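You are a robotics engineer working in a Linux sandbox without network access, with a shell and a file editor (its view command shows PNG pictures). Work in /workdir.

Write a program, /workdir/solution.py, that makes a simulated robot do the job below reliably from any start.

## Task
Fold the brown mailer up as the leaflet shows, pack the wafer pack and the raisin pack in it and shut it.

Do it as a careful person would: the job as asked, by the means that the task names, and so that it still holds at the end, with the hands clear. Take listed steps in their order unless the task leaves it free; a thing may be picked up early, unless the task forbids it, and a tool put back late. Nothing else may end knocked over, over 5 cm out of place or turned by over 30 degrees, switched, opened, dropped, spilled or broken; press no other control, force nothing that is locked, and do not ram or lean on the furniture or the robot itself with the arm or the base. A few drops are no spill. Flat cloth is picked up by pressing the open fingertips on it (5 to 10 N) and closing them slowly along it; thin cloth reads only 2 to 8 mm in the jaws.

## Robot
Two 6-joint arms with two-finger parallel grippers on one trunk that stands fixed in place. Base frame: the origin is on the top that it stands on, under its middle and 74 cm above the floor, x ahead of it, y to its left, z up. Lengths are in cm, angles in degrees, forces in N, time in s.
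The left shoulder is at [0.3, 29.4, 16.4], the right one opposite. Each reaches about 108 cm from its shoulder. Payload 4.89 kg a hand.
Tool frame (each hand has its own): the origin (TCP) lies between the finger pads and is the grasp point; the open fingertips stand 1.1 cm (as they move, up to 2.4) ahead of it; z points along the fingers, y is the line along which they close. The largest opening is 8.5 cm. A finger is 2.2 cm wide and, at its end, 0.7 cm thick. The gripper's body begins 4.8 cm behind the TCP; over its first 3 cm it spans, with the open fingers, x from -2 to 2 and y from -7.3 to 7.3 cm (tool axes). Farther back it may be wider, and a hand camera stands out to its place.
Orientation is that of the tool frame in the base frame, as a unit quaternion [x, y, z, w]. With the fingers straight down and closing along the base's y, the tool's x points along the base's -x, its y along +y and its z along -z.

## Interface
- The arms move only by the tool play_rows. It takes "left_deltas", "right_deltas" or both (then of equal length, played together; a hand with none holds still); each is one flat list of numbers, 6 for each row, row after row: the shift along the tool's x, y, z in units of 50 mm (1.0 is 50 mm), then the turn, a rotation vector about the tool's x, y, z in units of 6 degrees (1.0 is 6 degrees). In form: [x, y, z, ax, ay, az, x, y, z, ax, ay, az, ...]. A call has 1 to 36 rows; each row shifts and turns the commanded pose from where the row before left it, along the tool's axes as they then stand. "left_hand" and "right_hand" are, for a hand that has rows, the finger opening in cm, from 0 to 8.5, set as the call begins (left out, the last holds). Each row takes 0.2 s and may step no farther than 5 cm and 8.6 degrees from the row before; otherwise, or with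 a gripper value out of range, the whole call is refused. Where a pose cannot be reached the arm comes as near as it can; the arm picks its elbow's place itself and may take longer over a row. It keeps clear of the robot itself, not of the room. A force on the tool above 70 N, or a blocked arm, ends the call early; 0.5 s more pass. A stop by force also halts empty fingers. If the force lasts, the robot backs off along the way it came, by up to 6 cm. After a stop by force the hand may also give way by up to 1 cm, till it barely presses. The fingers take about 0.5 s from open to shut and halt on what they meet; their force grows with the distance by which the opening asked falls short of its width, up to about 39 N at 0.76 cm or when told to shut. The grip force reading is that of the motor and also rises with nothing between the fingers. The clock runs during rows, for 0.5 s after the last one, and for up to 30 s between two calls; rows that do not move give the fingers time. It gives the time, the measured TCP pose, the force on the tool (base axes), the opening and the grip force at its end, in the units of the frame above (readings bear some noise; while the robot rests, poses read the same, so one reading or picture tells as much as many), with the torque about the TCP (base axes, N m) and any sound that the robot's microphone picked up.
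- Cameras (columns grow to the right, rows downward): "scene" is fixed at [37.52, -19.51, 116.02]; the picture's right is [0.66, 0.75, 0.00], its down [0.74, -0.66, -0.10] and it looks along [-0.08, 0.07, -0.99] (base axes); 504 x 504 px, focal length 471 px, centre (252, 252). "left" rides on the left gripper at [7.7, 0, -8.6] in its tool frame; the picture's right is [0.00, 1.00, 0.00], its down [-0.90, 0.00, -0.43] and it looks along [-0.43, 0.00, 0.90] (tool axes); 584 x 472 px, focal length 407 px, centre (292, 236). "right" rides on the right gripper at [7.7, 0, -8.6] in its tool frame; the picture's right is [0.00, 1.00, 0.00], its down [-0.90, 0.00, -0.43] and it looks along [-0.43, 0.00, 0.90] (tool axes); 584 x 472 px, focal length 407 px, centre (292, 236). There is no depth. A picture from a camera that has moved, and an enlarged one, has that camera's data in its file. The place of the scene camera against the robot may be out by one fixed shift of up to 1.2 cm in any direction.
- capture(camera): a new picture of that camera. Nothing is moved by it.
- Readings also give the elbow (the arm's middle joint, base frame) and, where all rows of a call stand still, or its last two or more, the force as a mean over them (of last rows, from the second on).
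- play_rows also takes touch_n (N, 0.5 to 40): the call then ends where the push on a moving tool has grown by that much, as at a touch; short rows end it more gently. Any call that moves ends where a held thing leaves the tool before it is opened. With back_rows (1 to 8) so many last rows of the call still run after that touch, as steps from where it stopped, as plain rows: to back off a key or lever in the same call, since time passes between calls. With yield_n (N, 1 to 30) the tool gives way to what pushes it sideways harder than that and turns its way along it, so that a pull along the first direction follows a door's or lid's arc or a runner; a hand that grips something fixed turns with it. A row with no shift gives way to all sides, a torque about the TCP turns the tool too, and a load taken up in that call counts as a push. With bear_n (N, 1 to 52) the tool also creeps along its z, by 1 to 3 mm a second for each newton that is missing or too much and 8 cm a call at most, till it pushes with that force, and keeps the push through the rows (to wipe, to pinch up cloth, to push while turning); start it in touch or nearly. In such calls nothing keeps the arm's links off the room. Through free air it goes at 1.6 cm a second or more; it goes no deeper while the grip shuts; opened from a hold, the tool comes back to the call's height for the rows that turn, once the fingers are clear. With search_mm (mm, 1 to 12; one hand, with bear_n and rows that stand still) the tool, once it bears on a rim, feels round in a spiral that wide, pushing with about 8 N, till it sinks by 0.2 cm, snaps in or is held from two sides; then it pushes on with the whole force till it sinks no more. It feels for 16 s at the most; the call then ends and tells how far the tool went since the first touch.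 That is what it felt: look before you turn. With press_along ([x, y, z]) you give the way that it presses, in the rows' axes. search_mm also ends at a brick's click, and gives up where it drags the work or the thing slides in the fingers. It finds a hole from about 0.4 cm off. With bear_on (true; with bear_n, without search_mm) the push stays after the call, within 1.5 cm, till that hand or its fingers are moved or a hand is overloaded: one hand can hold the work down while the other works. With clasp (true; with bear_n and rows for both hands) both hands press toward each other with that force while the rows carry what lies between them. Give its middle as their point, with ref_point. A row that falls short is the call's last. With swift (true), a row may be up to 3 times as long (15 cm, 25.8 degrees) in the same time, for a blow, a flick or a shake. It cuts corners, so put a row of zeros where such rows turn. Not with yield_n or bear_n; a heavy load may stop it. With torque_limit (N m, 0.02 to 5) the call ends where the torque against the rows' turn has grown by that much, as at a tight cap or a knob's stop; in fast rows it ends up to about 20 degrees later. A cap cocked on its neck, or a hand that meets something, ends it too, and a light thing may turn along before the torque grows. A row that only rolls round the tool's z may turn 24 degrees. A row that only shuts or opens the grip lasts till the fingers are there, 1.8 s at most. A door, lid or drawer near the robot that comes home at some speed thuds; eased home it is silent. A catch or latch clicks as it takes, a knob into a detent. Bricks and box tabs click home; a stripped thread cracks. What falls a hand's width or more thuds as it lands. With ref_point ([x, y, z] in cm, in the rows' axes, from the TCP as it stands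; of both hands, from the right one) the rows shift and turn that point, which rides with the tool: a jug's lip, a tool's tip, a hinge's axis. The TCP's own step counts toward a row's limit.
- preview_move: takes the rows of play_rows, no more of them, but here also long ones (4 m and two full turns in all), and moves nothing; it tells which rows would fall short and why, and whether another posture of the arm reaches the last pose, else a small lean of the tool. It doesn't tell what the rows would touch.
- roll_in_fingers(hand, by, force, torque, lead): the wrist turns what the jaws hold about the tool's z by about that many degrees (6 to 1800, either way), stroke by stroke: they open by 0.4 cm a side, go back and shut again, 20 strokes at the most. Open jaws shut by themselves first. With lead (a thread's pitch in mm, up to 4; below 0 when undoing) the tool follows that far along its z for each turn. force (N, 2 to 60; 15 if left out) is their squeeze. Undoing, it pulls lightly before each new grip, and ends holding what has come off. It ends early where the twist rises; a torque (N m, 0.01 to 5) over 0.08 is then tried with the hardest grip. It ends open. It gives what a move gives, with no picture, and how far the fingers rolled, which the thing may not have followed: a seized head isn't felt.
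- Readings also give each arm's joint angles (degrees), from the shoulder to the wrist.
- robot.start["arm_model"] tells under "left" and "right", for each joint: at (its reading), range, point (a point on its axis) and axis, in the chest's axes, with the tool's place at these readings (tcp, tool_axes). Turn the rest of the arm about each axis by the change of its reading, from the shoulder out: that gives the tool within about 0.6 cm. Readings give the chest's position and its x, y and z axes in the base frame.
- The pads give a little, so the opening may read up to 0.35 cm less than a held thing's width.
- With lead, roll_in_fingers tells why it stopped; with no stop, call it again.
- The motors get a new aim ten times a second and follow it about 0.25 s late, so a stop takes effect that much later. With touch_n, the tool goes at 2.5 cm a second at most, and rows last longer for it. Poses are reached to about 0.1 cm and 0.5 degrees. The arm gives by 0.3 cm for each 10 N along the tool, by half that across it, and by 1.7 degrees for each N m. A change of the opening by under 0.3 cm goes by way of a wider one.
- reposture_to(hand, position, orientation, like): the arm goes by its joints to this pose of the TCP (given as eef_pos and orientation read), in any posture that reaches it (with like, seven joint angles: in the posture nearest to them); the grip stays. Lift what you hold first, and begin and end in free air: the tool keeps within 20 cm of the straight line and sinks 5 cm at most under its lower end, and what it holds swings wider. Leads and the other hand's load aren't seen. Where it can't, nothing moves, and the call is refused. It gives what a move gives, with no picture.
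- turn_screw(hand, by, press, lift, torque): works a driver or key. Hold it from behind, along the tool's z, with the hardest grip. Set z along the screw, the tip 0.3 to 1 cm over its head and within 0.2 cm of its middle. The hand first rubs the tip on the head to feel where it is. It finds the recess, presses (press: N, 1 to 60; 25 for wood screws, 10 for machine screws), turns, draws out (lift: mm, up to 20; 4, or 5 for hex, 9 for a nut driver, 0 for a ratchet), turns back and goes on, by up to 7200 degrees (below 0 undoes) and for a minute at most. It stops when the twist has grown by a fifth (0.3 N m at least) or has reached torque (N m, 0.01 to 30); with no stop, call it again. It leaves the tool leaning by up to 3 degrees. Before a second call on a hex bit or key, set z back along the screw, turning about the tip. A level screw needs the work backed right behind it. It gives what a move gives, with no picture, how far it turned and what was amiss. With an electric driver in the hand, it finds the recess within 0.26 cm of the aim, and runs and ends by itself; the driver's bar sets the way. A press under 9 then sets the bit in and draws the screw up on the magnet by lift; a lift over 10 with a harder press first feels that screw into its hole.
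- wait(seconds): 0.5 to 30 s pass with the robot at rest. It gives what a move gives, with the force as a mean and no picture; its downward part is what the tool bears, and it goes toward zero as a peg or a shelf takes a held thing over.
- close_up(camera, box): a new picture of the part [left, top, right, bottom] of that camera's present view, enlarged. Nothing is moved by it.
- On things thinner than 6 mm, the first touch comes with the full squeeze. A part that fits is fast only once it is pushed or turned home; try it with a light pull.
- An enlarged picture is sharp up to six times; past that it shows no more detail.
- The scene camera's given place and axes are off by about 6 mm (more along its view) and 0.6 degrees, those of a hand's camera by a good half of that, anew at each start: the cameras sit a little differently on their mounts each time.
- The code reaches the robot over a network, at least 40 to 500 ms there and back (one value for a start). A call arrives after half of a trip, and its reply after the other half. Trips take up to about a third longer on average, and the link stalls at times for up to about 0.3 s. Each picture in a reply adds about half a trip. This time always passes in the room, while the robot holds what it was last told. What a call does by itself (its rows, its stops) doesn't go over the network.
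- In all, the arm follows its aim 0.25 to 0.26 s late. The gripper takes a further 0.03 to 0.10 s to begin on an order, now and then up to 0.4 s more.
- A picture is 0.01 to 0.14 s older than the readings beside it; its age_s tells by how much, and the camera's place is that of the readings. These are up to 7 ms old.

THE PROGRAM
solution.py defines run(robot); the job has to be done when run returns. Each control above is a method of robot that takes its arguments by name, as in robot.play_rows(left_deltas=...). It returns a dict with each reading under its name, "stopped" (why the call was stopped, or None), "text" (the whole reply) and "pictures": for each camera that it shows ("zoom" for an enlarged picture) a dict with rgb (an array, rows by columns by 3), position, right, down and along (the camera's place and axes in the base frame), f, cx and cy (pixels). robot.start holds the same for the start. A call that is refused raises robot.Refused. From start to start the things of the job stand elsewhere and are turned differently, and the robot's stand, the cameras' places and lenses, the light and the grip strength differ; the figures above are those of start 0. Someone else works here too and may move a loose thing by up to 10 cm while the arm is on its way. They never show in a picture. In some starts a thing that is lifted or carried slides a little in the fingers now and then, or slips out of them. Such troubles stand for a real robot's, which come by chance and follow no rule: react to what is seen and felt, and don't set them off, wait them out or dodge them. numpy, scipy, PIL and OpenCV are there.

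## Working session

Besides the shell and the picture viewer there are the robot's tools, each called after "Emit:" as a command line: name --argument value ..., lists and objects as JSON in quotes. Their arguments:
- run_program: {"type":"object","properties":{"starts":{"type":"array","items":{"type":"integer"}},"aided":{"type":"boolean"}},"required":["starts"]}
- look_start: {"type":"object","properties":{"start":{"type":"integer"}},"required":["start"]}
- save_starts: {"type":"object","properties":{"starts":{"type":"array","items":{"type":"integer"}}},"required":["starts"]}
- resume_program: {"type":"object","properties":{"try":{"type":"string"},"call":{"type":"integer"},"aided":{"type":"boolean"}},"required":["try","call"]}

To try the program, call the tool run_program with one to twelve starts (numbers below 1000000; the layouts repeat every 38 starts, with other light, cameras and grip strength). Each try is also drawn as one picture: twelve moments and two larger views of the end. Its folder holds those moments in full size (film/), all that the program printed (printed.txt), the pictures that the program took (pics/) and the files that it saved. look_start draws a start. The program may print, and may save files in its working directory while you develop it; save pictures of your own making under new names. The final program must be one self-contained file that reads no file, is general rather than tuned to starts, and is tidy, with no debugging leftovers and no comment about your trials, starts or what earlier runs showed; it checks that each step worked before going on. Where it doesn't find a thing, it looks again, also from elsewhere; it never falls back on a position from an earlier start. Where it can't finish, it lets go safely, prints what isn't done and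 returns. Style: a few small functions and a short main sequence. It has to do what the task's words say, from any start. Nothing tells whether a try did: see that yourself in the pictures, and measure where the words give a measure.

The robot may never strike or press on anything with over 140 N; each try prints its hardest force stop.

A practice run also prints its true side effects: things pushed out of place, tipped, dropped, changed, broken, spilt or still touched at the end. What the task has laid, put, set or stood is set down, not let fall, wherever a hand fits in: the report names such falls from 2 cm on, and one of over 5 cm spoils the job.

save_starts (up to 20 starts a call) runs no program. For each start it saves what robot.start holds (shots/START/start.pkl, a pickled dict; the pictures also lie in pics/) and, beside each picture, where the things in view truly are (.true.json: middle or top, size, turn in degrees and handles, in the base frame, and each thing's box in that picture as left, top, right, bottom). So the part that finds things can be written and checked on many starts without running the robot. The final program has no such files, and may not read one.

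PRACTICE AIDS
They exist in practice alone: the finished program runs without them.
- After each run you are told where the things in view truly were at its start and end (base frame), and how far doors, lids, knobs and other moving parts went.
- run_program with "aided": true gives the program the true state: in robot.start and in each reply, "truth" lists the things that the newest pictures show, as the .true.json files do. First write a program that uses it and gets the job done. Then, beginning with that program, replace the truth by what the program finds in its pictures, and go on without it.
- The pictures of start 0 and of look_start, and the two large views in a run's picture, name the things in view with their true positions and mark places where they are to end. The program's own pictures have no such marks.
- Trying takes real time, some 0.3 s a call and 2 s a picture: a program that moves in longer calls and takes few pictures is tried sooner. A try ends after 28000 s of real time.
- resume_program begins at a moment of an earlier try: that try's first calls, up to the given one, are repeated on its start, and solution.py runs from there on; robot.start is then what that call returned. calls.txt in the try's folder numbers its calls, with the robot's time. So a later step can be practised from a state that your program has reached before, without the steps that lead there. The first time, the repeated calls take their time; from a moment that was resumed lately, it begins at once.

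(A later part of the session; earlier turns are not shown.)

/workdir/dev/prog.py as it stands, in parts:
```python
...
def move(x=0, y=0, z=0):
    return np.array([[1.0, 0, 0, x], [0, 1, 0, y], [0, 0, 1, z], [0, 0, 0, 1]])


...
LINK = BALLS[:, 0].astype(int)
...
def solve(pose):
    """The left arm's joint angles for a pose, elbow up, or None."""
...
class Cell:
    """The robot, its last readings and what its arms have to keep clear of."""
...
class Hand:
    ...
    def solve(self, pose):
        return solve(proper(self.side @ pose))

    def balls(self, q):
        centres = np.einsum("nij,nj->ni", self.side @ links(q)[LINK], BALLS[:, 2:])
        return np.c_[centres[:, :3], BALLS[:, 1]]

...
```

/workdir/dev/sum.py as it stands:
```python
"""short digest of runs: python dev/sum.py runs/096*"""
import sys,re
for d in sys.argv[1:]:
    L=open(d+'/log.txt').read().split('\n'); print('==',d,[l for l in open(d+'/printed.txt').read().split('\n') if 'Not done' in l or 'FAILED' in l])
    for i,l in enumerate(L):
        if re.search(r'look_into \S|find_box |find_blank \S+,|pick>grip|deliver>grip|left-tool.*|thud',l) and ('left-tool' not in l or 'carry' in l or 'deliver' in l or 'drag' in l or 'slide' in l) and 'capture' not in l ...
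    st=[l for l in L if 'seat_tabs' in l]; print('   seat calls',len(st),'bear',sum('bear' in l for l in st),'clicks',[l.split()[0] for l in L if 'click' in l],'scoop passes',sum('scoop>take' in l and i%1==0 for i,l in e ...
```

View /tmp/two.png

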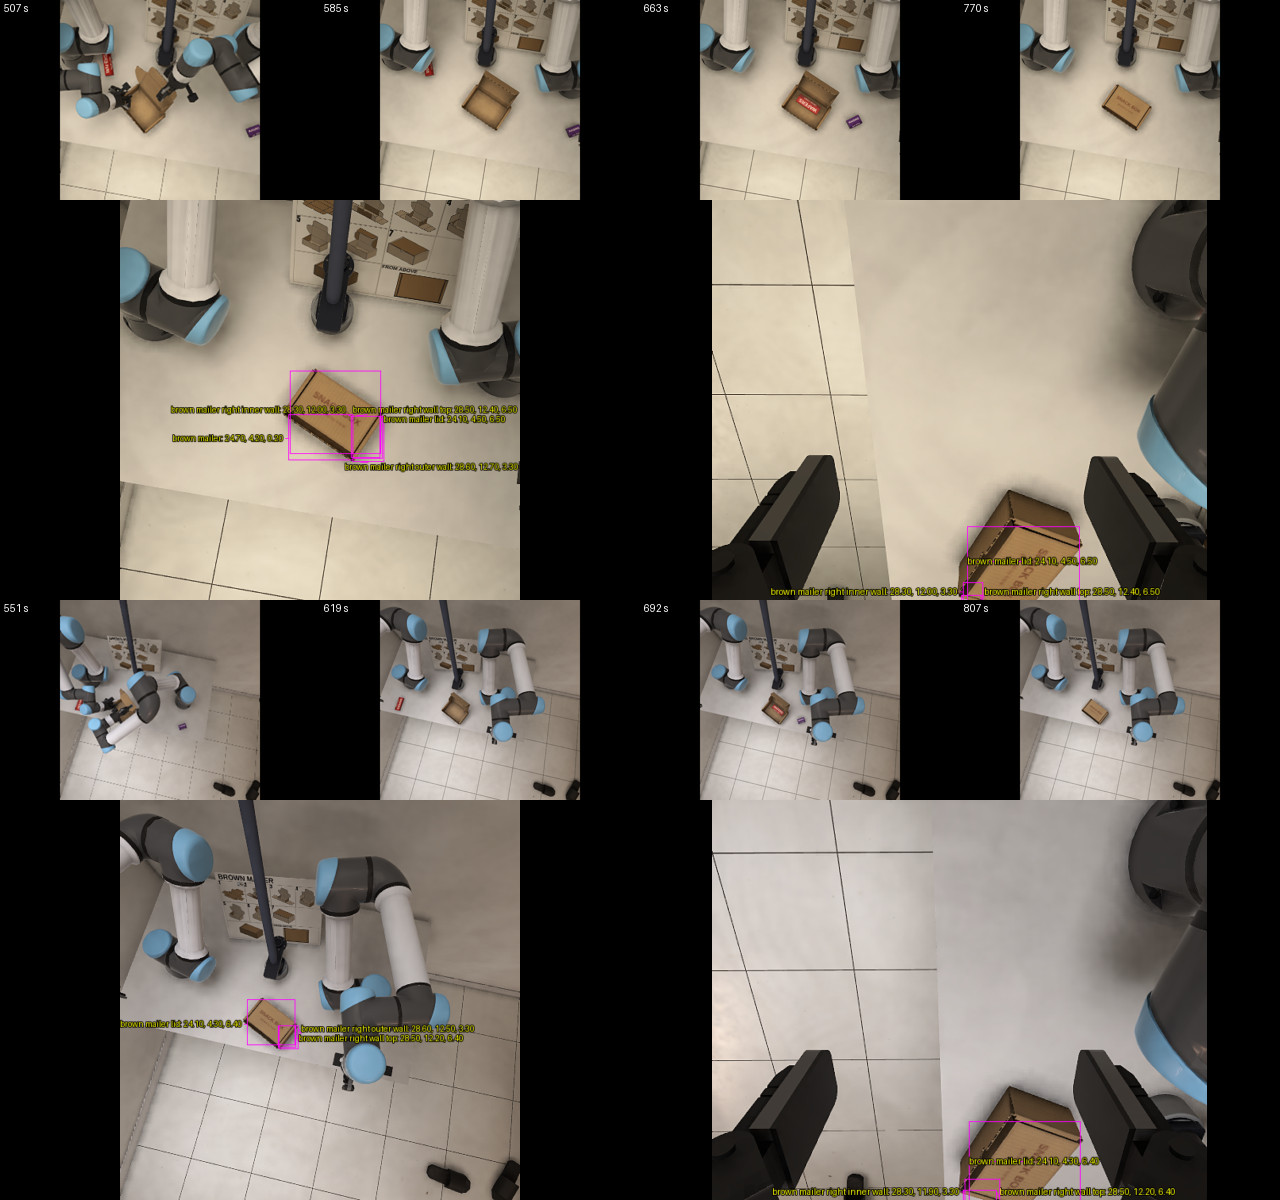

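Emit:
run_program --starts '[203,204,205,206,207,208]'

```text
start 203: the program ran to its end; ended at 891 s after 379 calls; force stops 0; side effects: none; picture: runs/097_start203/film.png
truly, at the start (base frame, cm): brown mailer middle [24.7, 9.5, 0.2], turned 107.0 degrees; wafer pack middle [22.8, -32.3, 0.9], turned -167.0 degrees; brown mailer inside top [24.3, 9.4, 0.3], turned 107.0 degrees; raisin pack middle [20.8, 39.0, 0.9], turned 1.0 degrees; brown mailer left front ear middle [36.4, 1.1, 0.2], turned to -0.0 degrees (shut 90.0, open 0.0); brown mailer left inner wall middle [30.5, -9.0, 0.2], turned to 0.0 degrees (shut 90.0, open 0.0); brown mailer left wall top middle [29.4, -5.8, 0.2], turned to 0.0 degrees (shut 90.0, open 0.0); brown mailer left outer wall middle [28.4, -2.4, 0.2], turned to -0.0 degrees (shut 90.0, open 0.0); brown mailer front wall middle [33.1, 12.1, 0.2], turned to 0.0 degrees (shut 90.0, open 0.0)
truly, at the end (base frame, cm): brown mailer middle [24.9, 4.1, 0.2], turned 65.0 degrees; brown mailer right wall top middle [28.6, 12.4, 6.5], turned to 90.2 degrees (shut 90.0, open 0.0); brown mailer right back ear middle [25.5, 13.8, 3.4], turned to 89.5 degrees (shut 90.0, open 0.0); brown mailer right outer wall middle [28.8, 12.7, 3.3], turned to 89.5 degrees (shut 90.0, open 0.0); brown mailer right inner wall middle [28.5, 12.0, 3.4], turned to 89.2 degrees (shut 90.0, open 0.0); brown mailer right front ear middle [31.8, 10.9, 3.4], turned to 89.4 degrees (shut 90.0, open 0.0); brown mailer lid middle [24.3, 4.4, 6.6], turned to 93.3 degrees (shut 90.0, open 0.0)
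truly, parts that move: brown mailer left front ear turns from 90 (shut) to 0 (open) degrees: -0 at the start, -68.9 to 152.5 on the way, 89.4 at the end; brown mailer left inner wall turns from 90 (shut) to 0 (open) degrees: 0 at the start, 0 to 130.7 on the way, 91.9 at the end; brown mailer left wall top turns from 90 (shut) to 0 (open) degrees: 0 at the start, -1.4 to 89 on the way, 87.5 at the end; brown mailer left outer wall turns from 90 (shut) to 0 (open) degrees: -0 at the start, -0.1 to 90.5 on the way, 89.5 at the end; brown mailer front wall turns from 90 (shut) to 0 (open) degrees: 0 at the start, 0 to 159.9 on the way, 84.7 at the end; brown mailer right front ear turns from 90 (shut) to 0 (open) degrees: -0 at the start, -68.9 to 157.7 on the way, 89.4 at the end; brown mailer right outer wall turns from 90 (shut) to 0 (open) degrees: -0 at the start, -0 to 90.5 on the way, 89.5 at the end; brown mailer right wall top turns from 90 (shut) to 0 (open) degrees: 0 at the start, 0 to 91.6 on the way, 90.2 at the end
[1-15] 27s fetch>find_blank
[16-17] 27s fetch>find_pack
[18-75] 152s fetch>drag_blank
[76-83] 169s fetch>find_blank
[84-116] 256s raise_back_wall
[117-129] 289s raise_front_wall
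[130-133] 300s hold
[134-134] 301s 
[135-146] 335s fold_side>fold_ears
[147-169] 384s fold_side>roll_side
[170-181] 414s fold_side>seat_tabs
[182-187] 430s take_over
[188-190] 438s slide_box
[191-202] 471s fold_side>fold_ears
[203-226] 521s fold_side>roll_side
[227-235] 541s fold_side>seat_tabs
[236-237] 547s rest
[238-241] 555s slide_box
[242-249] 579s fold_wing
[250-259] 607s fold_tuck_flap
[260-267] 624s take_over
[268-270] 634s slide_box
[271-278] 657s fold_wing
[279-280] 664s make_way
[281-282] 670s slide_box
[283-284] 673s back_off
[285-286] 678s pack_box>make_way
[287-300] 705s pack_box>put_in
[301-305] 717s pack_box>push_back
[306-342] 800s pack_box>put_in
[343-344] 806s pack_box>make_way
[345-350] 818s shut>find_box
[351-369] 864s shut>swing_lid
[370-377] 881s shut>find_box
[378-379] 891s make_way

start 204: the program ran to its end; ended at 864 s after 404 calls; force stops 1, the hardest at 70 N; side effects: none; picture: runs/097_start204/film.png
truly, at the start (base frame, cm): brown mailer middle [16.5, 0.3, 0.2], turned 68.0 degrees; wafer pack middle [16.3, -31.7, 0.9], turned 69.0 degrees; brown mailer inside top [16.1, 0.4, 0.3], turned 68.0 degrees; raisin pack middle [13.4, 21.3, 0.9], turned 166.0 degrees; brown mailer front wall middle [24.6, -3.0, 0.2], turned to 0.0 degrees (shut 90.0, open 0.0)
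truly, at the end (base frame, cm): brown mailer middle [24.8, 4.1, 0.2], turned 63.0 degrees; brown mailer right wall top middle [28.9, 12.2, 6.5], turned to 89.2 degrees (shut 90.0, open 0.0); brown mailer right back ear middle [25.9, 13.7, 3.4], turned to 89.5 degrees (shut 90.0, open 0.0); brown mailer right outer wall middle [29.1, 12.5, 3.3], turned to 89.5 degrees (shut 90.0, open 0.0); brown mailer right lid wing middle [27.8, 11.5, 4.1], turned to 97.3 degrees (shut 90.0, open 0.0); brown mailer right inner wall middle [28.7, 11.9, 3.4], turned to 90.1 degrees (shut 90.0, open 0.0); brown mailer right front ear middle [32.0, 10.6, 3.4], turned to 89.4 degrees (shut 90.0, open 0.0); brown mailer lid middle [24.2, 4.4, 6.4], turned to 95.5 degrees (shut 90.0, open 0.0)
truly, parts that move: brown mailer front wall turns from 90 (shut) to 0 (open) degrees: 0 at the start, 0 to 155.6 on the way, 84.5 at the end; brown mailer right lid wing turns from 90 (shut) to 0 (open) degrees: 0 at the start, 0 to 172 on the way, 97.3 at the end; brown mailer back wall turns from 90 (shut) to 0 (open) degrees: -0 at the start, -0 to 155.9 on the way, 85.3 at the end; brown mailer lid turns from 90 (shut) to 0 (open) degrees: -0 at the start, -44.3 to 95.6 on the way, 95.5 at the end; brown mailer left front ear turns from 90 (shut) to 0 (open) degrees: -0 at the start, -53.2 to 155.8 on the way, 89.4 at the end; brown mailer left inner wall turns from 90 (shut) to 0 (open) degrees: 0 at the start, -0.1 to 128.7 on the way, 94.1 at the end; brown mailer left wall top turns from 90 (shut) to 0 (open) degrees: 0 at the start, -1.3 to 86.7 on the way, 85.2 at the end; brown mailer left outer wall turns from 90 (shut) to 0 (open) degrees: -0 at the start, -0.1 to 90.5 on the way, 89.5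 at the end
[1-15] 24s fetch>find_blank
[16-17] 24s fetch>find_pack
   ! 69 ['scoop', 'bear_on_edge'] stopped in row 3 (right hand): the force on the tool passed its limit at 70 N (the readings are from after the stop); the commanded pose is now the measured one
[18-85] 167s fetch>drag_blank
[86-93] 183s fetch>find_blank
[94-126] 264s raise_back_wall
[127-139] 295s raise_front_wall
[140-143] 305s hold
[144-144] 307s 
[145-156] 338s fold_side>fold_ears
[157-180] 385s fold_side>roll_side
[181-203] 425s fold_side>seat_tabs
[204-209] 440s take_over
[210-212] 448s slide_box
[213-224] 479s fold_side>fold_ears
[225-248] 527s fold_side>roll_side
[249-260] 546s fold_side>seat_tabs
[261-262] 552s rest
[263-266] 560s slide_box
[267-274] 582s fold_wing
[275-284] 607s fold_tuck_flap
[285-292] 624s take_over
[293-295] 632s slide_box
[296-303] 654s fold_wing
[304-305] 661s make_way
[306-307] 667s slide_box
[308-309] 670s back_off
[310-311] 675s pack_box>make_way
[312-325] 699s pack_box>put_in
[326-330] 710s pack_box>push_back
[331-367] 781s pack_box>put_in
[368-369] 786s pack_box>make_way
[370-375] 798s shut>find_box
[376-394] 840s shut>swing_lid
[395-402] 855s shut>find_box
[403-404] 864s make_way

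start 205: the program ran to its end; ended at 752 s after 372 calls; force stops 0; side effects: none; picture: runs/097_start205/film.png
truly, at the start (base frame, cm): brown mailer middle [18.4, 9.5, 0.2], turned 58.0 degrees; wafer pack middle [22.1, -26.5, 0.9], turned -86.0 degrees; brown mailer inside top [18.0, 9.7, 0.3], turned 58.0 degrees; brown mailer right front ear middle [31.8, 14.8, 0.2], turned to -0.0 degrees (shut 90.0, open 0.0); brown mailer front wall middle [25.8, 4.9, 0.2], turned to 0.0 degrees (shut 90.0, open 0.0); brown mailer right outer wall middle [24.9, 20.2, 0.2], turned to -0.0 degrees (shut 90.0, open 0.0); brown mailer right wall top middle [26.8, 23.1, 0.2], turned to 0.0 degrees (shut 90.0, open 0.0); brown mailer right inner wall middle [28.6, 26.1, 0.2], turned to 0.0 degrees (shut 90.0, open 0.0); brown mailer left front ear middle [19.7, -4.8, 0.2], turned to -0.0 degrees (shut 90.0, open 0.0); brown mailer left outer wall middle [11.8, -1.1, 0.2], turned to -0.0 degrees (shut 90.0, open 0.0); brown mailer right back ear middle [17.0, 23.9, 0.2], turned to 0.0 degrees (shut 90.0, open 0.0); brown mailer back wall middle [10.9, 14.2, 0.2], turned to -0.0 degrees (shut 90.0, open 0.0)
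truly, at the end (base frame, cm): brown mailer middle [23.6, 4.9, 0.2], turned 65.0 degrees; brown mailer right wall top middle [27.5, 13.1, 6.5], turned to 89.8 degrees (shut 90.0, open 0.0); brown mailer right back ear middle [24.4, 14.6, 3.4], turned to 89.5 degrees (shut 90.0, open 0.0); brown mailer right outer wall middle [27.6, 13.4, 3.3], turned to 89.5 degrees (shut 90.0, open 0.0); brown mailer right lid wing middle [26.4, 12.4, 4.2], turned to 97.2 degrees (shut 90.0, open 0.0); brown mailer right inner wall middle [27.3, 12.8, 3.4], turned to 89.5 degrees (shut 90.0, open 0.0); brown mailer right front ear middle [30.6, 11.6, 3.4], turned to 89.4 degrees (shut 90.0, open 0.0); brown mailer lid middle [23.0, 5.2, 6.5], turned to 94.5 degrees (shut 90.0, open 0.0)
truly, parts that move: brown mailer right front ear turns from 90 (shut) to 0 (open) degrees: -0 at the start, -65.1 to 163.7 on the way, 89.4 at the end; brown mailer front wall turns from 90 (shut) to 0 (open) degrees: 0 at the start, 0 to 159 on the way, 84.1 at the end; brown mailer right outer wall turns from 90 (shut) to 0 (open) degrees: -0 at the start, -0 to 90.5 on the way, 89.5 at the end; brown mailer right wall top turns from 90 (shut) to 0 (open) degrees: 0 at the start, -0.1 to 91.6 on the way, 89.8 at the end; brown mailer right inner wall turns from 90 (shut) to 0 (open) degrees: 0 at the start, -0.1 to 136.7 on the way, 89.5 at the end; brown mailer left front ear turns from 90 (shut) to 0 (open) degrees: -0 at the start, -65.1 to 152.8 on the way, 89.4 at the end; brown mailer left outer wall turns from 90 (shut) to 0 (open) degrees: -0 at the start, -0.5 to 90.5 on the way, 89.5 at the end; brown mailer right back ear turns from 90 (shut) to 0 (open) degrees: 0 at the start, -60.8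 to 153.6 on the way, 89.5 at the end
[1-15] 24s fetch>find_blank
[16-22] 38s fetch>find_pack
[23-64] 115s fetch>drag_blank
[65-72] 130s fetch>find_blank
[73-105] 204s raise_back_wall
[106-119] 234s raise_front_wall
[120-123] 244s hold
[124-124] 245s 
[125-136] 274s fold_side>fold_ears
[137-160] 318s fold_side>roll_side
[161-177] 353s fold_side>seat_tabs
[178-183] 367s take_over
[184-186] 374s slide_box
[187-198] 403s fold_side>fold_ears
[199-221] 445s fold_side>roll_side
[222-230] 462s fold_side>seat_tabs
[231-232] 467s rest
[233-236] 475s slide_box
[237-244] 496s fold_wing
[245-254] 520s fold_tuck_flap
[255-262] 535s take_over
[263-265] 543s slide_box
[266-273] 564s fold_wing
[274-275] 570s make_way
[276-277] 575s slide_box
[278-279] 578s back_off
[280-281] 582s pack_box>make_way
[282-295] 605s pack_box>put_in
[296-300] 614s pack_box>push_back
[301-335] 675s pack_box>put_in
[336-337] 679s pack_box>make_way
[338-343] 689s shut>find_box
[344-362] 728s shut>swing_lid
[363-370] 743s shut>find_box
[371-372] 752s make_way

start 206: the program ran to its end; ended at 788 s after 386 calls; force stops 0; side effects: none; picture: runs/097_start206/film.png
truly, at the start (base frame, cm): brown mailer middle [23.0, 4.9, 0.2], turned 79.0 degrees; wafer pack middle [11.3, -26.0, 0.9], turned 72.0 degrees; brown mailer inside top [22.6, 4.9, 0.3], turned 79.0 degrees; raisin pack middle [-0.5, 26.5, 0.9], turned 141.0 degrees; brown mailer right front ear middle [33.7, 14.5, 0.2], turned to -0.0 degrees (shut 90.0, open 0.0); brown mailer right inner wall middle [26.8, 23.9, 0.2], turned to 0.0 degrees (shut 90.0, open 0.0); brown mailer right wall top middle [26.1, 20.5, 0.2], turned to 0.0 degrees (shut 90.0, open 0.0); brown mailer right outer wall middle [25.4,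 17.1, 0.2], turned to -0.0 degrees (shut 90.0, open 0.0); brown mailer front wall middle [31.6, 3.2, 0.2], turned to 0.0 degrees (shut 90.0, open 0.0); brown mailer left front ear middle [29.3, -8.1, 0.2], turned to -0.0 degrees (shut 90.0, open 0.0)
truly, at the end (base frame, cm): brown mailer middle [24.8, 4.1, 0.2], turned 65.0 degrees; brown mailer right wall top middle [28.7, 12.3, 6.4], turned to 91.9 degrees (shut 90.0, open 0.0); brown mailer right back ear middle [25.6, 13.7, 3.4], turned to 89.5 degrees (shut 90.0, open 0.0); brown mailer right outer wall middle [28.8, 12.6, 3.3], turned to 89.5 degrees (shut 90.0, open 0.0); brown mailer right inner wall middle [28.5, 11.9, 3.3], turned to 87.5 degrees (shut 90.0, open 0.0); brown mailer right front ear middle [31.8, 10.8, 3.4], turned to 89.5 degrees (shut 90.0, open 0.0); brown mailer lid middle [24.3, 4.4, 6.5], turned to 94.1 degrees (shut 90.0, open 0.0)
truly, parts that move: brown mailer right front ear turns from 90 (shut) to 0 (open) degrees: -0 at the start, -70 to 155.8 on the way, 89.5 at the end; brown mailer right inner wall turns from 90 (shut) to 0 (open) degrees: 0 at the start, -0.1 to 135.8 on the way, 87.5 at the end; brown mailer right wall top turns from 90 (shut) to 0 (open) degrees: 0 at the start, -0.1 to 93.2 on the way, 91.9 at the end; brown mailer right outer wall turns from 90 (shut) to 0 (open) degrees: -0 at the start, -0.1 to 90.5 on the way, 89.5 at the end; brown mailer front wall turns from 90 (shut) to 0 (open) degrees: 0 at the start, 0 to 160.3 on the way, 84.9 at the end; brown mailer left front ear turns from 90 (shut) to 0 (open) degrees: -0 at the start, -70 to 152.7 on the way, 89.4 at the end; brown mailer right back ear turns from 90 (shut) to 0 (open) degrees: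 0 at the start, -61.7 to 155.5 on the way, 89.5 at the end; brown mailer right lid wing turns from 90 (shut) to 0 (open) degrees: 0 at the start, 0 to 172 on the way, 96.4 at the end
[1-15] 22s fetch>find_blank
[16-22] 36s fetch>find_pack
[23-86] 163s fetch>drag_blank
[87-94] 178s fetch>find_blank
[95-126] 251s raise_back_wall
[127-140] 281s raise_front_wall
[141-144] 291s hold
[145-145] 292s 
[146-157] 321s fold_side>fold_ears
[158-180] 363s fold_side>roll_side
[181-194] 393s fold_side>seat_tabs
[195-200] 407s take_over
[201-203] 414s slide_box
[204-215] 443s fold_side>fold_ears
[216-238] 485s fold_side>roll_side
[239-247] 502s fold_side>seat_tabs
[248-249] 507s rest
[250-253] 514s slide_box
[254-261] 535s fold_wing
[262-271] 559s fold_tuck_flap
[272-279] 574s take_over
[280-282] 582s slide_box
[283-290] 602s fold_wing
[291-292] 609s make_way
[293-294] 614s slide_box
[295-296] 616s back_off
[297-298] 621s pack_box>make_way
[299-312] 645s pack_box>put_in
[313-317] 654s pack_box>push_back
[318-349] 711s pack_box>put_in
[350-351] 716s pack_box>make_way
[352-357] 727s shut>find_box
[358-376] 766s shut>swing_lid
[377-384] 780s shut>find_box
[385-386] 788s make_way

start 207: the program ran to its end; ended at 922 s after 433 calls; force stops 0; side effects: none; picture: runs/097_start207/film.png
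truly, at the start (base frame, cm): brown mailer middle [5.0, -21.1, 0.2], turned -128.0 degrees; wafer pack middle [6.8, 12.9, 0.9], turned -156.0 degrees; brown mailer inside top [5.3, -21.3, 0.3], turned -128.0 degrees; raisin pack middle [29.5, -49.7, 0.9], turned 16.0 degrees; mailer leaflet middle [45.8, -7.5, 13.3], turned -78.0 degrees; brown mailer tuck flap middle [25.4, -36.8, 0.2], turned to -0.0 degrees (shut 90.0, open 0.0); brown mailer left inner wall middle [16.8, -5.7, 0.2], turned to 0.0 degrees (shut 90.0, open 0.0); brown mailer left lid wing middle [25.3, -23.4, 0.2], turned to 0.0 degrees (shut 90.0, open 0.0); brown mailer left back ear middle [18.9, -17.3, 0.2], turned to 0.0 degrees (shut 90.0, open 0.0); brown mailer lid middle [18.8, -31.7, 0.2], turned to -0.0 degrees (shut 90.0, open 0.0); brown mailer left wall top middle [14.8, -8.4, 0.2], turned to 0.0 degrees (shut 90.0, open 0.0); brown mailer left outer wall middle [12.6, -11.2, 0.2], turned to -0.0 degrees (shut 90.0, open 0.0); brown mailer back wall middle [12.0, -26.5, 0.2], turned to -0.0 degrees (shut 90.0, open 0.0)
truly, at the end (base frame, cm): brown mailer middle [21.6, -4.2, 0.2], turned 114.0 degrees; wafer pack middle [19.3, -5.0, 1.2], turned 115.0 degrees; brown mailer inside top [21.3, -4.3, 0.3], turned 114.0 degrees; raisin pack middle [23.4, -3.0, 1.2], turned -65.0 degrees; brown mailer right lid wing middle [12.5, 0.4, 12.4], turned to 98.0 degrees (shut 90.0, open 0.0); brown mailer tuck flap middle [13.0, -8.0, 18.5], turned to 62.4 degrees (shut 90.0, open 0.0); brown mailer right wall top middle [18.0, 4.1, 6.5], turned to 88.2 degrees (shut 90.0, open 0.0); brown mailer lid middle [13.8, -7.7, 11.3], turned to -22.8 degrees (shut 90.0, open 0.0); brown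 mailer right front ear middle [21.2, 5.5, 3.4], turned to 89.4 degrees (shut 90.0, open 0.0); brown mailer right outer wall middle [17.9, 4.4, 3.3], turned to 89.5 degrees (shut 90.0, open 0.0); brown mailer right inner wall middle [18.2, 3.7, 3.4], turned to 91.1 degrees (shut 90.0, open 0.0); brown mailer front wall middle [27.1, -1.8, 3.3], turned to 84.2 degrees (shut 90.0, open 0.0); brown mailer left lid wing middle [18.8, -14.1, 12.4], turned to 96.7 degrees (shut 90.0, open 0.0); brown mailer back wall middle [16.3, -6.6, 3.3], turned to 85.8 degrees (shut 90.0, open 0.0); brown mailer left wall top middle [25.3, -12.4, 6.5], turned to 90.4 degrees (shut 90.0, open 0.0); brown mailer left front ear middle [28.5, -11.0, 3.4], turned to 89.4 degrees (shut 90.0, open 0.0)
truly, parts that move: brown mailer tuck flap turns from 90 (shut) to 0 (open) degrees: -0 at the start, -20.2 to 112.4 on the way, 62.4 at the end; brown mailer left inner wall turns from 90 (shut) to 0 (open) degrees: 0 at the start, -0.2 to 137.5 on the way, 88.9 at the end; brown mailer left lid wing turns from 90 (shut) to 0 (open) degrees: 0 at the start, 0 to 172 on the way, 96.7 at the end; brown mailer left back ear turns from 90 (shut) to 0 (open) degrees: 0 at the start, -65.3 to 166 on the way, 89.5 at the end; brown mailer lid turns from 90 (shut) to 0 (open) degrees: -0 at the start, -46 to 7.9 on the way, -22.8 at the end; brown mailer left wall top turns from 90 (shut) to 0 (open) degrees: 0 at the start, 0 to 92.6 on the way, 90.4 at the end; brown mailer left outer wall turns from 90 (shut) to 0 (open) degrees: -0 at the start, -0.1 to 90.5 on the way, 89.5 at the end; brown mailer back wall turns from 90 (shut) to 0 (open) degrees: -0 at the start, -0 to 157.1 on the way, 85.8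 at the end
[1-15] 24s fetch>find_blank
[16-22] 41s fetch>find_pack
[23-104] 220s fetch>drag_blank
[105-112] 239s fetch>find_blank
[113-137] 290s fetch>drag_blank
[138-145] 306s fetch>find_blank
[146-169] 370s raise_back_wall
[170-182] 401s raise_front_wall
[183-186] 411s hold
[187-187] 412s 
[188-199] 443s fold_side>fold_ears
[200-222] 488s fold_side>roll_side
[223-250] 530s fold_side>seat_tabs
[251-256] 545s take_over
[257-259] 553s slide_box
[260-271] 584s fold_side>fold_ears
[272-295] 630s fold_side>roll_side
[296-310] 652s fold_side>seat_tabs
[311-312] 658s rest
   ! 316 ['press', 'bear'] left hand out of reach, approached as far as the arm can: row 2 (row 2: the arm would meet the robot's body; short by 0.0 cm and 0.0 degrees)
[313-316] 666s slide_box
[317-324] 687s fold_wing
[325-334] 713s fold_tuck_flap
[335-342] 729s take_over
[343-345] 738s slide_box
[346-353] 759s fold_wing
[354-355] 765s make_way
[356-357] 771s slide_box
[358-359] 774s back_off
[360-361] 779s pack_box>make_way
[362-380] 812s pack_box>put_in
[381-385] 823s pack_box>push_back
[386-422] 895s pack_box>put_in
[423-424] 900s pack_box>make_way
[425-430] 911s shut>find_box
   ! 433 ['swing_lid', 'travel'] the left forearm leant on something, up to 127 N | stopped in row 10 (left hand): the arm was blocked (forearm on something outside); the commanded pose is now the measured one
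FAILED at call 433 Failure('stopped in row 10 (left hand): the arm was blocked (forearm on something outside); the commanded pose is now the measured one') @ shut:1121>swing_lid:1104>travel:328>play:307>check:22
Not done: shutting it (stopped in row 10 (left hand): the arm was blocked (forearm on something outside); the commanded pose is now the measured one)
[431-433] 922s shut>swing_lid

start 208: the program ran to its end; ended at 1011 s after 426 calls; force stops 0; side effects: none; picture: runs/097_start208/film.png
truly, at the start (base frame, cm): brown mailer middle [0.0, 17.4, 0.2], turned -70.0 degrees; wafer pack middle [25.2, 51.0, 0.9], turned 156.0 degrees; mailer leaflet middle [47.2, 11.3, 13.3], turned -81.0 degrees; brown mailer tuck flap middle [24.2, 26.1, 0.2], turned to -0.0 degrees (shut 90.0, open 0.0); brown mailer lid middle [16.4, 23.3, 0.2], turned to -0.0 degrees (shut 90.0, open 0.0)
truly, at the end (base frame, cm): brown mailer middle [21.6, -4.4, 0.2], turned 112.0 degrees; wafer pack middle [19.6, -5.8, 1.2], turned 118.0 degrees; brown mailer inside top [21.2, -4.5, 0.3], turned 112.0 degrees; raisin pack middle [23.3, -3.4, 1.2], turned -66.0 degrees; brown mailer left wall top middle [25.0, -12.7, 6.5], turned to 90.8 degrees (shut 90.0, open 0.0); mailer leaflet middle [47.2, 11.3, 13.3], turned -81.0 degrees; brown mailer left outer wall middle [25.2, -13.0, 3.3], turned to 89.5 degrees (shut 90.0, open 0.0); brown mailer left lid wing middle [24.2, -11.9, 4.1], turned to 97.1 degrees (shut 90.0, open 0.0); brown mailer left front ear middle [28.2, -11.4, 3.4], turned to 89.4 degrees (shut 90.0, open 0.0); brown mailer left inner wall middle [24.9, -12.4, 3.3], turned to 88.6 degrees (shut 90.0, open 0.0)
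truly, parts that move: brown mailer tuck flap turns from 90 (shut) to 0 (open) degrees: -0 at the start, -20 to 111.2 on the way, 85.1 at the end; brown mailer lid turns from 90 (shut) to 0 (open) degrees: -0 at the start, -43.5 to 93.7 on the way, 93.5 at the end; brown mailer left lid wing turns from 90 (shut) to 0 (open) degrees: 0 at the start, 0 to 172 on the way, 97.1 at the end; brown mailer back wall turns from 90 (shut) to 0 (open) degrees: -0 at the start, -0 to 154.8 on the way, 86.8 at the end; brown mailer left back ear turns from 90 (shut) to 0 (open) degrees: 0 at the start, -57.6 to 162 on the way, 89.5 at the end; brown mailer left outer wall turns from 90 (shut) to 0 (open) degrees: -0 at the start, -0.1 to 90.5 on the way, 89.5 at the end; brown mailer right outer wall turns from 90 (shut) to 0 (open) degrees: -0 at the start, -0.1 to 90.5 on the way, 89.5 at the end; brown mailer right inner wall turns from 90 (shut) to 0 (open) degrees: 0 at the start, 0 to 134.5 on the way, 89.9 at the end
[1-15] 28s fetch>find_blank
[16-30] 63s fetch>find_pack
[31-94] 232s fetch>drag_blank
[95-102] 254s fetch>find_blank
[103-126] 311s fetch>drag_blank
[127-132] 322s fetch>find_blank
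[133-156] 390s raise_back_wall
[157-169] 424s raise_front_wall
[170-173] 434s hold
[174-174] 436s 
[175-186] 468s fold_side>fold_ears
[187-209] 517s fold_side>roll_side
[210-223] 540s fold_side>seat_tabs
[224-229] 556s take_over
[230-232] 564s slide_box
[233-244] 597s fold_side>fold_ears
[245-267] 645s fold_side>roll_side
[268-281] 668s fold_side>seat_tabs
[282-283] 675s rest
   ! 287 ['press', 'bear'] left hand out of reach, approached as far as the arm can: row 2 (row 2: the arm would meet the robot's body; short by 0.0 cm and 0.0 degrees)
[284-287] 683s slide_box
[288-295] 706s fold_wing
[296-305] 733s fold_tuck_flap
[306-313] 751s take_over
[314-316] 761s slide_box
[317-324] 783s fold_wing
[325-326] 790s make_way
[327-328] 796s slide_box
[329-330] 799s back_off
[331-332] 804s pack_box>make_way
[333-351] 846s pack_box>put_in
[352-356] 857s pack_box>push_back
[357-388] 920s pack_box>put_in
[389-390] 926s pack_box>make_way
[391-396] 938s shut>find_box
[397-416] 984s shut>swing_lid
[417-424] 1001s shut>find_box
[425-426] 1011s make_way
```

```bash
cd /workdir; python dev/sum.py runs/097*
```

```text
== runs/097_start203 []
   = find_blank 24.70,9.64,107.61
   27 pick>grip   r:23.5,-32.2,2.9 F0,1,0 o3.91/31 |
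   43 pick>grip   r:21.5,38.9,2.9 F0,1,0 o4.19/41 |
   = find_blank 27.10,16.12,84.18
   293 pick>grip   r:29.1,-45.6,3.0 F-1,1,0 o3.92/32 |
   298 deliver>grip   r:25.4,5.1,3.4 F-1,0,-0 o4.78/0 |
   = look_into 0.16,-0.03
   319 pick>grip   l:28.5,45.2,2.6 F-1,0,4 o6.23/41 |
   335 pick>grip   r:27.1,27.5,2.5 F1,-0,0 o6.21/40 |
   340 deliver>grip   r:26.4,3.5,3.0 F0,0,1 o7.09/0 |
   = look_into 0.41,-1.89
   = find_box 25.00,4.00,65.00 114.48
   = find_box 25.00,4.00,65.00 0.0
   seat calls 21 bear 4 clicks ['175', '231'] scoop passes 4 nudges 0
== runs/097_start204 []
   = find_blank 16.43,0.14,68.35
   29 pick>grip   l:16.4,-30.4,3.3 F-1,0,1 o3.98/15 |
   47 pick>grip   r:14.1,21.1,3.0 F0,1,0 o4.19/15 |
   = find_blank 25.74,16.14,86.96
   318 pick>grip   r:28.7,-45.3,2.8 F0,-0,-0 o3.97/14 |
   323 deliver>grip   r:25.4,4.6,3.2 F1,0,0 o4.75/0 |
   = look_into 0.47,-0.53
   344 pick>grip   l:28.9,45.4,2.9 F-2,-0,4 o4.22/15 |
   360 pick>grip   r:27.2,27.4,2.7 F-1,0,1 o6.22/16 |
   365 deliver>grip   r:26.7,3.1,3.1 F-0,-0,-0 o7.04/0 |
   = look_into -0.29,-1.50
   = find_box 25.00,4.00,65.00 111.96
   = find_box 25.00,4.00,65.00 0.0
   seat calls 35 bear 13 clicks ['195', '253'] scoop passes 4 nudges 0
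== runs/097_start205 []
   = find_blank 18.34,9.62,58.34
   32 pick>grip   r:22.6,-26.0,3.0 F-0,0,0 o4.02/26 |
   = find_blank 26.00,16.12,86.74
   288 pick>grip   r:29.3,-46.0,3.0 F0,1,1 o3.93/25 |
   293 deliver>grip   r:25.7,5.1,3.8 F-0,0,-1 o4.85/0 |
   = look_into 0.50,-0.72
   314 pick>grip   l:21.9,44.5,2.5 F1,0,4 o6.18/26 |
   328 pick>grip   l:27.7,27.2,2.5 F1,-0,1 o6.19/27 |
   333 deliver>grip   l:26.7,3.1,4.4 F-1,-0,0 o7.0/0 |
   = look_into 0.08,-1.76
   = find_box 23.80,4.94,64.83 115.76
   = find_box 23.80,4.94,64.83 8.8
   seat calls 26 bear 5 clicks ['171', '226'] scoop passes 4 nudges 0
== runs/097_start206 []
   = find_blank 23.05,4.89,78.97
   37 pick>grip   r:11.6,-25.2,2.9 F0,-0,1 o3.95/25 |
   56 pick>grip   l:0.4,24.7,2.8 F1,-1,0 o4.31/38 |
   = find_blank 27.00,15.90,84.10
   305 pick>grip   r:28.7,-45.5,2.8 F1,-1,0 o3.98/24 |
   310 deliver>grip   r:25.2,4.6,3.2 F-0,0,0 o4.83/0 |
   = look_into 0.19,0.17
   326 pick>grip   l:28.4,46.8,2.5 F-0,1,-1 o6.18/29 |
   342 pick>grip   r:27.3,27.3,2.2 F-0,-0,3 o6.21/28 |
   347 deliver>grip   r:26.6,3.3,2.6 F0,-1,-0 o6.98/0 |
   = look_into 0.06,-1.71
   = find_box 25.00,4.00,65.00 114.0
   = find_box 25.00,4.00,65.00 0.0
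   seat calls 23 bear 5 clicks ['190', '243'] scoop passes 4 nudges 0
== runs/097_start207 ["FAILED at call 433 Failure('stopped in row 10 (left hand): the arm was blocked (forearm on something outside); the commanded pose is now the measured one') @ shut:1121>swing_lid:1104>travel:328>play:307>check:22", 'Not done: shutting it (stopped in row 10 (left hand): the arm was blocked (forearm on something outside); the commanded pose is now the measured one)']
   = find_blank 5.27,-21.10,-127.91
   37 pick>grip   r:7.8,12.9,3.0 F-0,0,1 o3.95/14 |
   = find_blank 6.86,0.14,-123.33
   = find_blank 20.80,-14.78,92.22
   = find_blank 20.20,-17.52,91.47
   373 pick>grip   l:28.8,44.9,3.0 F0,0,0 o3.97/13 |
   378 deliver>grip   l:22.0,-5.0,3.4 F0,-0,-0 o4.79/0 |
   = look_into -0.34,0.07
   399 pick>grip   r:30.4,-49.8,2.9 F-1,-0,1 o4.22/17 |
   415 pick>grip   l:26.6,-27.4,2.3 F-0,0,1 o6.21/17 |
   420 deliver>grip   l:23.0,-3.2,2.7 F-0,0,-0 o6.98/0 |
   = look_into 0.19,-1.64
   = find_box 21.50,-4.00,115.00 114.36
   seat calls 43 bear 18 clicks ['236', '301'] scoop passes 4 nudges 1
== runs/097_start208 []
   = find_blank -0.11,17.53,-70.35
   50 pick>grip   l:22.5,-20.1,2.9 F-0,-0,1 o4.23/15 |
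   = find_blank -0.06,17.46,-70.47
   = find_blank 20.55,14.88,87.64
   = find_blank 20.45,-17.53,92.52
   344 pick>grip   l:25.7,50.6,2.9 F0,-1,1 o3.97/14 |
   349 deliver>grip   l:22.0,-5.0,3.7 F0,-0,0 o4.79/0 |
   = look_into -0.40,0.06
   365 pick>grip   r:28.5,-45.0,2.9 F-0,-0,0 o4.2/14 |
   381 pick>grip   l:26.9,-27.2,2.3 F-0,-0,0 o6.23/14 |
   386 deliver>grip   l:23.2,-3.3,2.7 F1,-0,0 o7.03/0 |
   = look_into -0.29,-1.56
   = find_box 21.50,-4.00,115.00 112.16
   = find_box 21.50,-4.00,115.00 8.200000000000003
   seat calls 28 bear 14 clicks ['215', '273'] scoop passes 4 nudges 0
```

```bash
cd /workdir; tail -22 runs/097_start207/log.txt | cut -c1-260; cat /tmp/cl.py; python /tmp/cl.py 097_start207 430 431 432 433
```

```text
417 deliver>carry   l:23.9,-2.8,3.5 F-0,-1,-0 o6.21/17 | 
418 deliver>carry   l:23.9,-2.8,2.6 F1,-0,-1 o6.21/17 | !! touch 6
419 move_pack>deliver   l:23.0,-3.2,2.6 F-0,0,1 o6.21/17 | 
420 deliver>grip   l:23.0,-3.2,2.7 F-0,0,-0 o6.98/0 | 
421 move_pack>deliver   l:25.1,-2.4,12.0 F1,-0,-0 o6.98/0 | 
422 deliver>look_into capture left  | 
    = spot_pack 22.90,-3.13,115.12 True
    = look_into 0.19,-1.64 
423 make_way>travel   l:34.0,36.0,36.0 F-1,-0,1 o6.98/0 | 
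424 make_way>travel   l:34.0,36.0,36.0 F-0,0,-0 o6.98/0 | 
425 view>travel   r:16.9,-13.1,33.1 F1,1,-0 o8.52/0 | 
426 view>travel   r:17.0,-13.1,32.9 F0,0,-0 o8.52/0 | 
427 measure>view capture right  | 
428 view>travel   r:17.0,0.9,33.0 F-0,-1,0 o8.52/0 | 
429 view>travel   r:17.0,0.9,33.0 F0,1,1 o8.52/0 | 
430 measure>view capture right  | 
    = fit 21.71,-3.91,114.20,0.15 
    = fit 21.19,-4.54,113.36,-0.06 
    = find_box 21.50,-4.00,115.00 114.36
431 make_way>travel   r:34.0,-36.0,35.8 F-0,0,-1 o8.52/0 | 
432 make_way>travel   r:34.0,-36.0,36.1 F0,0,0 o8.52/0 | 
433 swing_lid>travel   l:23.1,8.9,29.8 F0,1,0 o8.53/0 | !! the left forearm leant on something, up to 127 N | stopped in row 10 (left hand): the arm was blocked (forearm on something outside); the commanded pose is now the measured one
import sys,pickle; sys.path.insert(0,'/workdir/dev')
from prog import *
np.set_printoptions(precision=1,suppress=True,linewidth=200)
run=sys.argv[1]
rec=pickle.load(open(f'/workdir/runs/{run}/replies.pkl','rb'))
class R: start=rec[0][2]
cell=Cell(R)
for n in map(int,sys.argv[2:]):
    name,k,r=rec[n]; cell.reading=r
    print(n,name,{a:(v if not isinstance(v,list) else len(v)) for a,v in k.items()})
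    print('  ',[l for l in r['text'].split('\n') if 'reach' in l or 'stopp' in l or 'joint' in l or 'elbow' in l])
    for h in cell.hands:
        print('  ',h.name,h.pose[:3,3],h.pose[:3,2],h.joints,h.clearances(h.pose,h.other.balls(h.other.joints)))
430 capture {'camera': 'right'}
   []Traceback (most recent call last):
  File "/tmp/cl.py", line 13, in <module>
    print('  ',h.name,h.pose[:3,3],h.pose[:3,2],h.joints,h.clearances(h.pose,h.other.balls(h.other.joints)))
                      ^^^^^^
  File "/workdir/dev/prog.py", line 199, in pose
    pose = move(*self.cell.reading[self.name + "_eef_pos"])
                 ~~~~~~~~~~~~~~~~~^^^^^^^^^^^^^^^^^^^^^^^^
KeyError: 'left_eef_pos'
```

View /workdir/runs/097_start207/film.png

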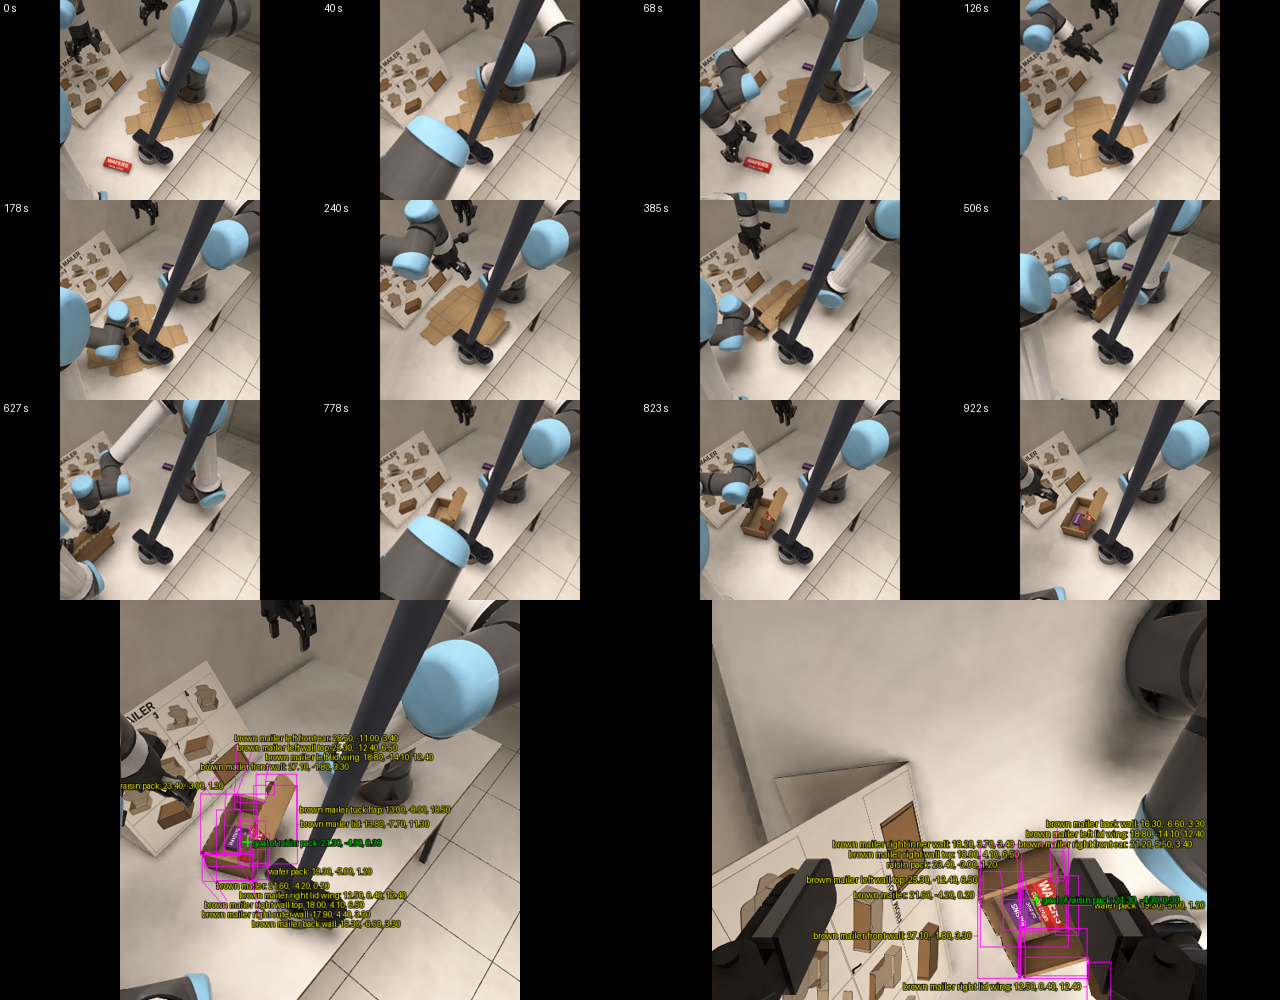

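```bash
cd /workdir; python /tmp/cl.py 097_start207 432 433; python - <<'E'
import sys,pickle; sys.path.insert(0,'/workdir/dev')
from prog import *
np.set_printoptions(precision=1,suppress=True,linewidth=200)
rec=pickle.load(open('/workdir/runs/097_start207/replies.pkl','rb'))
class R: start=rec[0][2]
cell=Cell(R); h=cell.hands[0]
print(rec[433][2]['text'])
cell.reading=rec[432][2]; P=h.pose
for i,r in enumerate(np.reshape(rec[433][1]['left_deltas'],(-1,6))):
    D=move(*r[:3]*5); D[:3,:3]=Rotation.from_rotvec(r[3:]*6,degrees=True).as_matrix(); P=P@D
    q=h.solve(P); B=h.balls(q); F=B[LINK==2]
    print(i+1,P[:3,3],q,'fore ymax %.1f xmin %.1f zmax %.1f'%((F[:,1]+F[:,3]).max(),(F[:,0]-F[:,3]).min(),(F[:,2]+F[:,3]).max()),'ends',F[0,:3],F[8,:3],F[-1,:3])
# envelope of left arm through the run
ys=[]
for n,(name,k,r) in enumerate(rec):
    if 'left_eef_pos' in r:
        cell.reading=r; q=h.joints
        if q is not None: B=h.balls(q)[LINK>1]; i=np.argmax(B[:,1]+B[:,3]); ys.append((round(B[i,1]+B[i,3],1),n,B[i,:3].round(0).tolist()))
print(sorted(ys)[::-1][:8])
print({k:v for k,v in rec[0][2]['pictures']['scene'].items() if k!='rgb'})
E
```

```text
432 play_rows {'right_deltas': 6}
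   ['left_joint angles: [-15.6, -32.7, 0.0, 110.9, 78.1, 90.3, -105.7]', 'left_elbow: [-16.15, 35.02, 51.79]', 'right_joint angles: [-15.7, -32.8, 0.0, 110.9, 78.0, 90.0, -105.8]', 'right_elbow: [-16.02, -35.18, 52.1]', "right joints allow a turn about the tool's z of: [280.0, -70.0]"]
   left [34.1 36.  36. ] [-0.  0. -1.] [ -15.6  -32.7  110.9   78.2   90.3 -105.7] [51.1 18.7 15.4 27.8 13.7  7.1 53.2 98.  97. ]
   right [ 34.  -36.   36.1] [ 0. -0. -1.] [ -15.7  -32.9  110.8   78.    90.  -105.8] [51.2 18.6 15.3 27.8 13.8  7.  53.3 98.  97. ]
433 play_rows {'left_deltas': 66, 'left_hand': 8.5}
   ['left_joint angles: [37.9, -31.9, 0.0, 126.4, 113.0, 84.7, -29.3]', 'left_elbow: [-12.35, 54.98, 52.43]', 'right_joint angles: [-15.7, -32.9, 0.0, 110.9, 78.0, 90.0, -105.7]', 'right_elbow: [-16.02, -35.18, 52.1]', "left joints allow a turn about the tool's z of: [140.0, -200.0]", 'stopped in row 10 (left hand): the arm was blocked (forearm on something outside); the commanded pose is now the measured one']
   left [23.1  8.9 29.8] [ 0.2 -0.3 -0.9] [ 37.8 -31.9 126.4 113.   84.6 -29.3] [35.6 17.2 13.8 27.7 20.5  1.7 42.1 98.  97. ]
   right [ 33.9 -36.   36. ] [ 0. -0. -1.] [ -15.7  -32.9  110.9   78.    90.  -105.8] [51.1 18.6 15.3 27.7 13.9  7.  53.2 98.  97. ]
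time_s: 922.0
left_eef_pos: [23.06, 8.92, 29.75]
left_orientation: [0.551, 0.817, -0.058, 0.157]
left_contact_force: [0.1, 0.9, 0.5]
left_ft_torque: [0.01, -0.01, 0.0]
left_opening: 8.53
left_finger_force: 0.0
left_joint angles: [37.9, -31.9, 0.0, 126.4, 113.0, 84.7, -29.3]
left_elbow: [-12.35, 54.98, 52.43]
right_eef_pos: [33.94, -35.95, 36.05]
right_orientation: [0.708, -0.707, 0.0, 0.0]
right_contact_force: [0.3, -0.5, 0.3]
right_ft_torque: [0.01, 0.0, 0.01]
right_opening: 8.52
right_finger_force: 0.1
right_joint angles: [-15.7, -32.9, 0.0, 110.9, 78.0, 90.0, -105.7]
right_elbow: [-16.02, -35.18, 52.1]
left joints allow a turn about the tool's z of: [140.0, -200.0]
the left forearm leant on something, up to 127 N
chest position: [0.01, 0.01, 16.4]
chest axes: [[1.0, -0.0001, 0.0], [0.0001, 1.0, 0.0003], [0.0, -0.0003, 1.0]]
hardest press of base, trunk or arm so far: 82 N
stops so far: 1
stopped in row 10 (left hand): the arm was blocked (forearm on something outside); the commanded pose is now the measured one
1 [34.1 36.  36. ] [ -15.6  -32.7  110.9   78.2   90.3 -105.7] fore ymax 49.2 xmin -20.9 zmax 63.9 ends [-12.2  21.7  52.2] [-15.   35.4  52.4] [20.9 45.4 60.1]
2 [34.5 31.9 34.8] [ -7.3 -32.6 113.4  83.7  89.4 -93.9] fore ymax 47.1 xmin -21.9 zmax 62.2 ends [-14.9  24.5  52.2] [-15.7  38.5  52.4] [21.5 43.3 58.4]
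3 [34.3 27.5 33.8] [  1.  -32.6 115.9  89.2  88.5 -82.2] fore ymax 45.5 xmin -22.6 zmax 60.6 ends [-17.1  27.7  52.2] [-15.9  41.7  52.3] [21.8 41.  56.8]
4 [33.2 23.  32.7] [  9.2 -32.5 118.4  94.7  87.5 -70.5] fore ymax 48.6 xmin -24.4 zmax 58.9 ends [-18.9  31.2  52.2] [-15.7  44.8  52.3] [21.7 38.7 55.1]
5 [31.6 19.2 31.9] [ 16.1 -32.5 120.4  99.3  86.8 -60.8] fore ymax 51.3 xmin -25.5 zmax 57.7 ends [-20.   34.2  52.2] [-15.2  47.4  52.3] [21.3 36.8 53.6]
6 [29.4 15.6 31.2] [ 23.  -32.5 122.5 103.9  86.  -51. ] fore ymax 53.9 xmin -26.2 zmax 57.8 ends [-20.7  37.4  52.3] [-14.3  49.9  52.3] [20.6 35.  52.2]
7 [26.7 12.3 30.5] [ 29.9 -32.4 124.6 108.5  85.2 -41.3] fore ymax 56.5 xmin -26.6 zmax 57.8 ends [-21.1  40.6  52.3] [-13.2  52.3  52.2] [19.7 33.3 50.8]
8 [23.4  9.3 29.8] [ 36.8 -32.4 126.6 113.   84.4 -31.5] fore ymax 59.0 xmin -26.5 zmax 57.8 ends [-21.   43.9  52.3] [-11.9  54.5  52.2] [18.5 31.8 49.4]
9 [19.6  6.7 29.2] [ 43.7 -32.4 128.7 117.6  83.7 -21.7] fore ymax 61.3 xmin -26.1 zmax 57.8 ends [-20.6  47.1  52.3] [-10.2  56.6  52.2] [17.1 30.4 48. ]
10 [17.2  5.4 28.9] [ 47.9 -32.4 130.  120.4  83.2 -15.8] fore ymax 62.6 xmin -25.7 zmax 57.8 ends [-20.2  49.   52.3] [-9.1 57.7 52.2] [16.1 29.7 47.2]
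11 [17.2  5.4 28.9] [ 47.9 -32.4 130.  120.4  83.2 -15.8] fore ymax 62.6 xmin -25.7 zmax 57.8 ends [-20.2  49.   52.3] [-9.1 57.7 52.2] [16.1 29.7 47.2]
[(np.float64(59.1), 433, [-13.0, 54.0, 52.0]), (np.float64(58.9), 188, [-10.0, 53.0, 54.0]), (np.float64(55.4), 170, [-5.0, 50.0, 57.0]), (np.float64(54.0), 372, [26.0, 50.0, 28.0]), (np.float64(53.9), 373, [26.0, 50.0, 28.0]), (np.float64(53.9), 364, [-31.0, 50.0, 36.0]), (np.float64(53.9), 28, [-30.0, 50.0, 36.0]), (np.float64(53.8), 27, [-31.0, 50.0, 36.0])]
{'position': array([-27.1,  26.1,  82.3]), 'right': array([-0.8, -0.6,  0. ]), 'down': array([-0.5,  0.6, -0.6]), 'along': array([ 0.4, -0.5, -0.8]), 'f': 501.3, 'cx': 252.0, 'cy': 252.0, 'age_s': 0.081}
```

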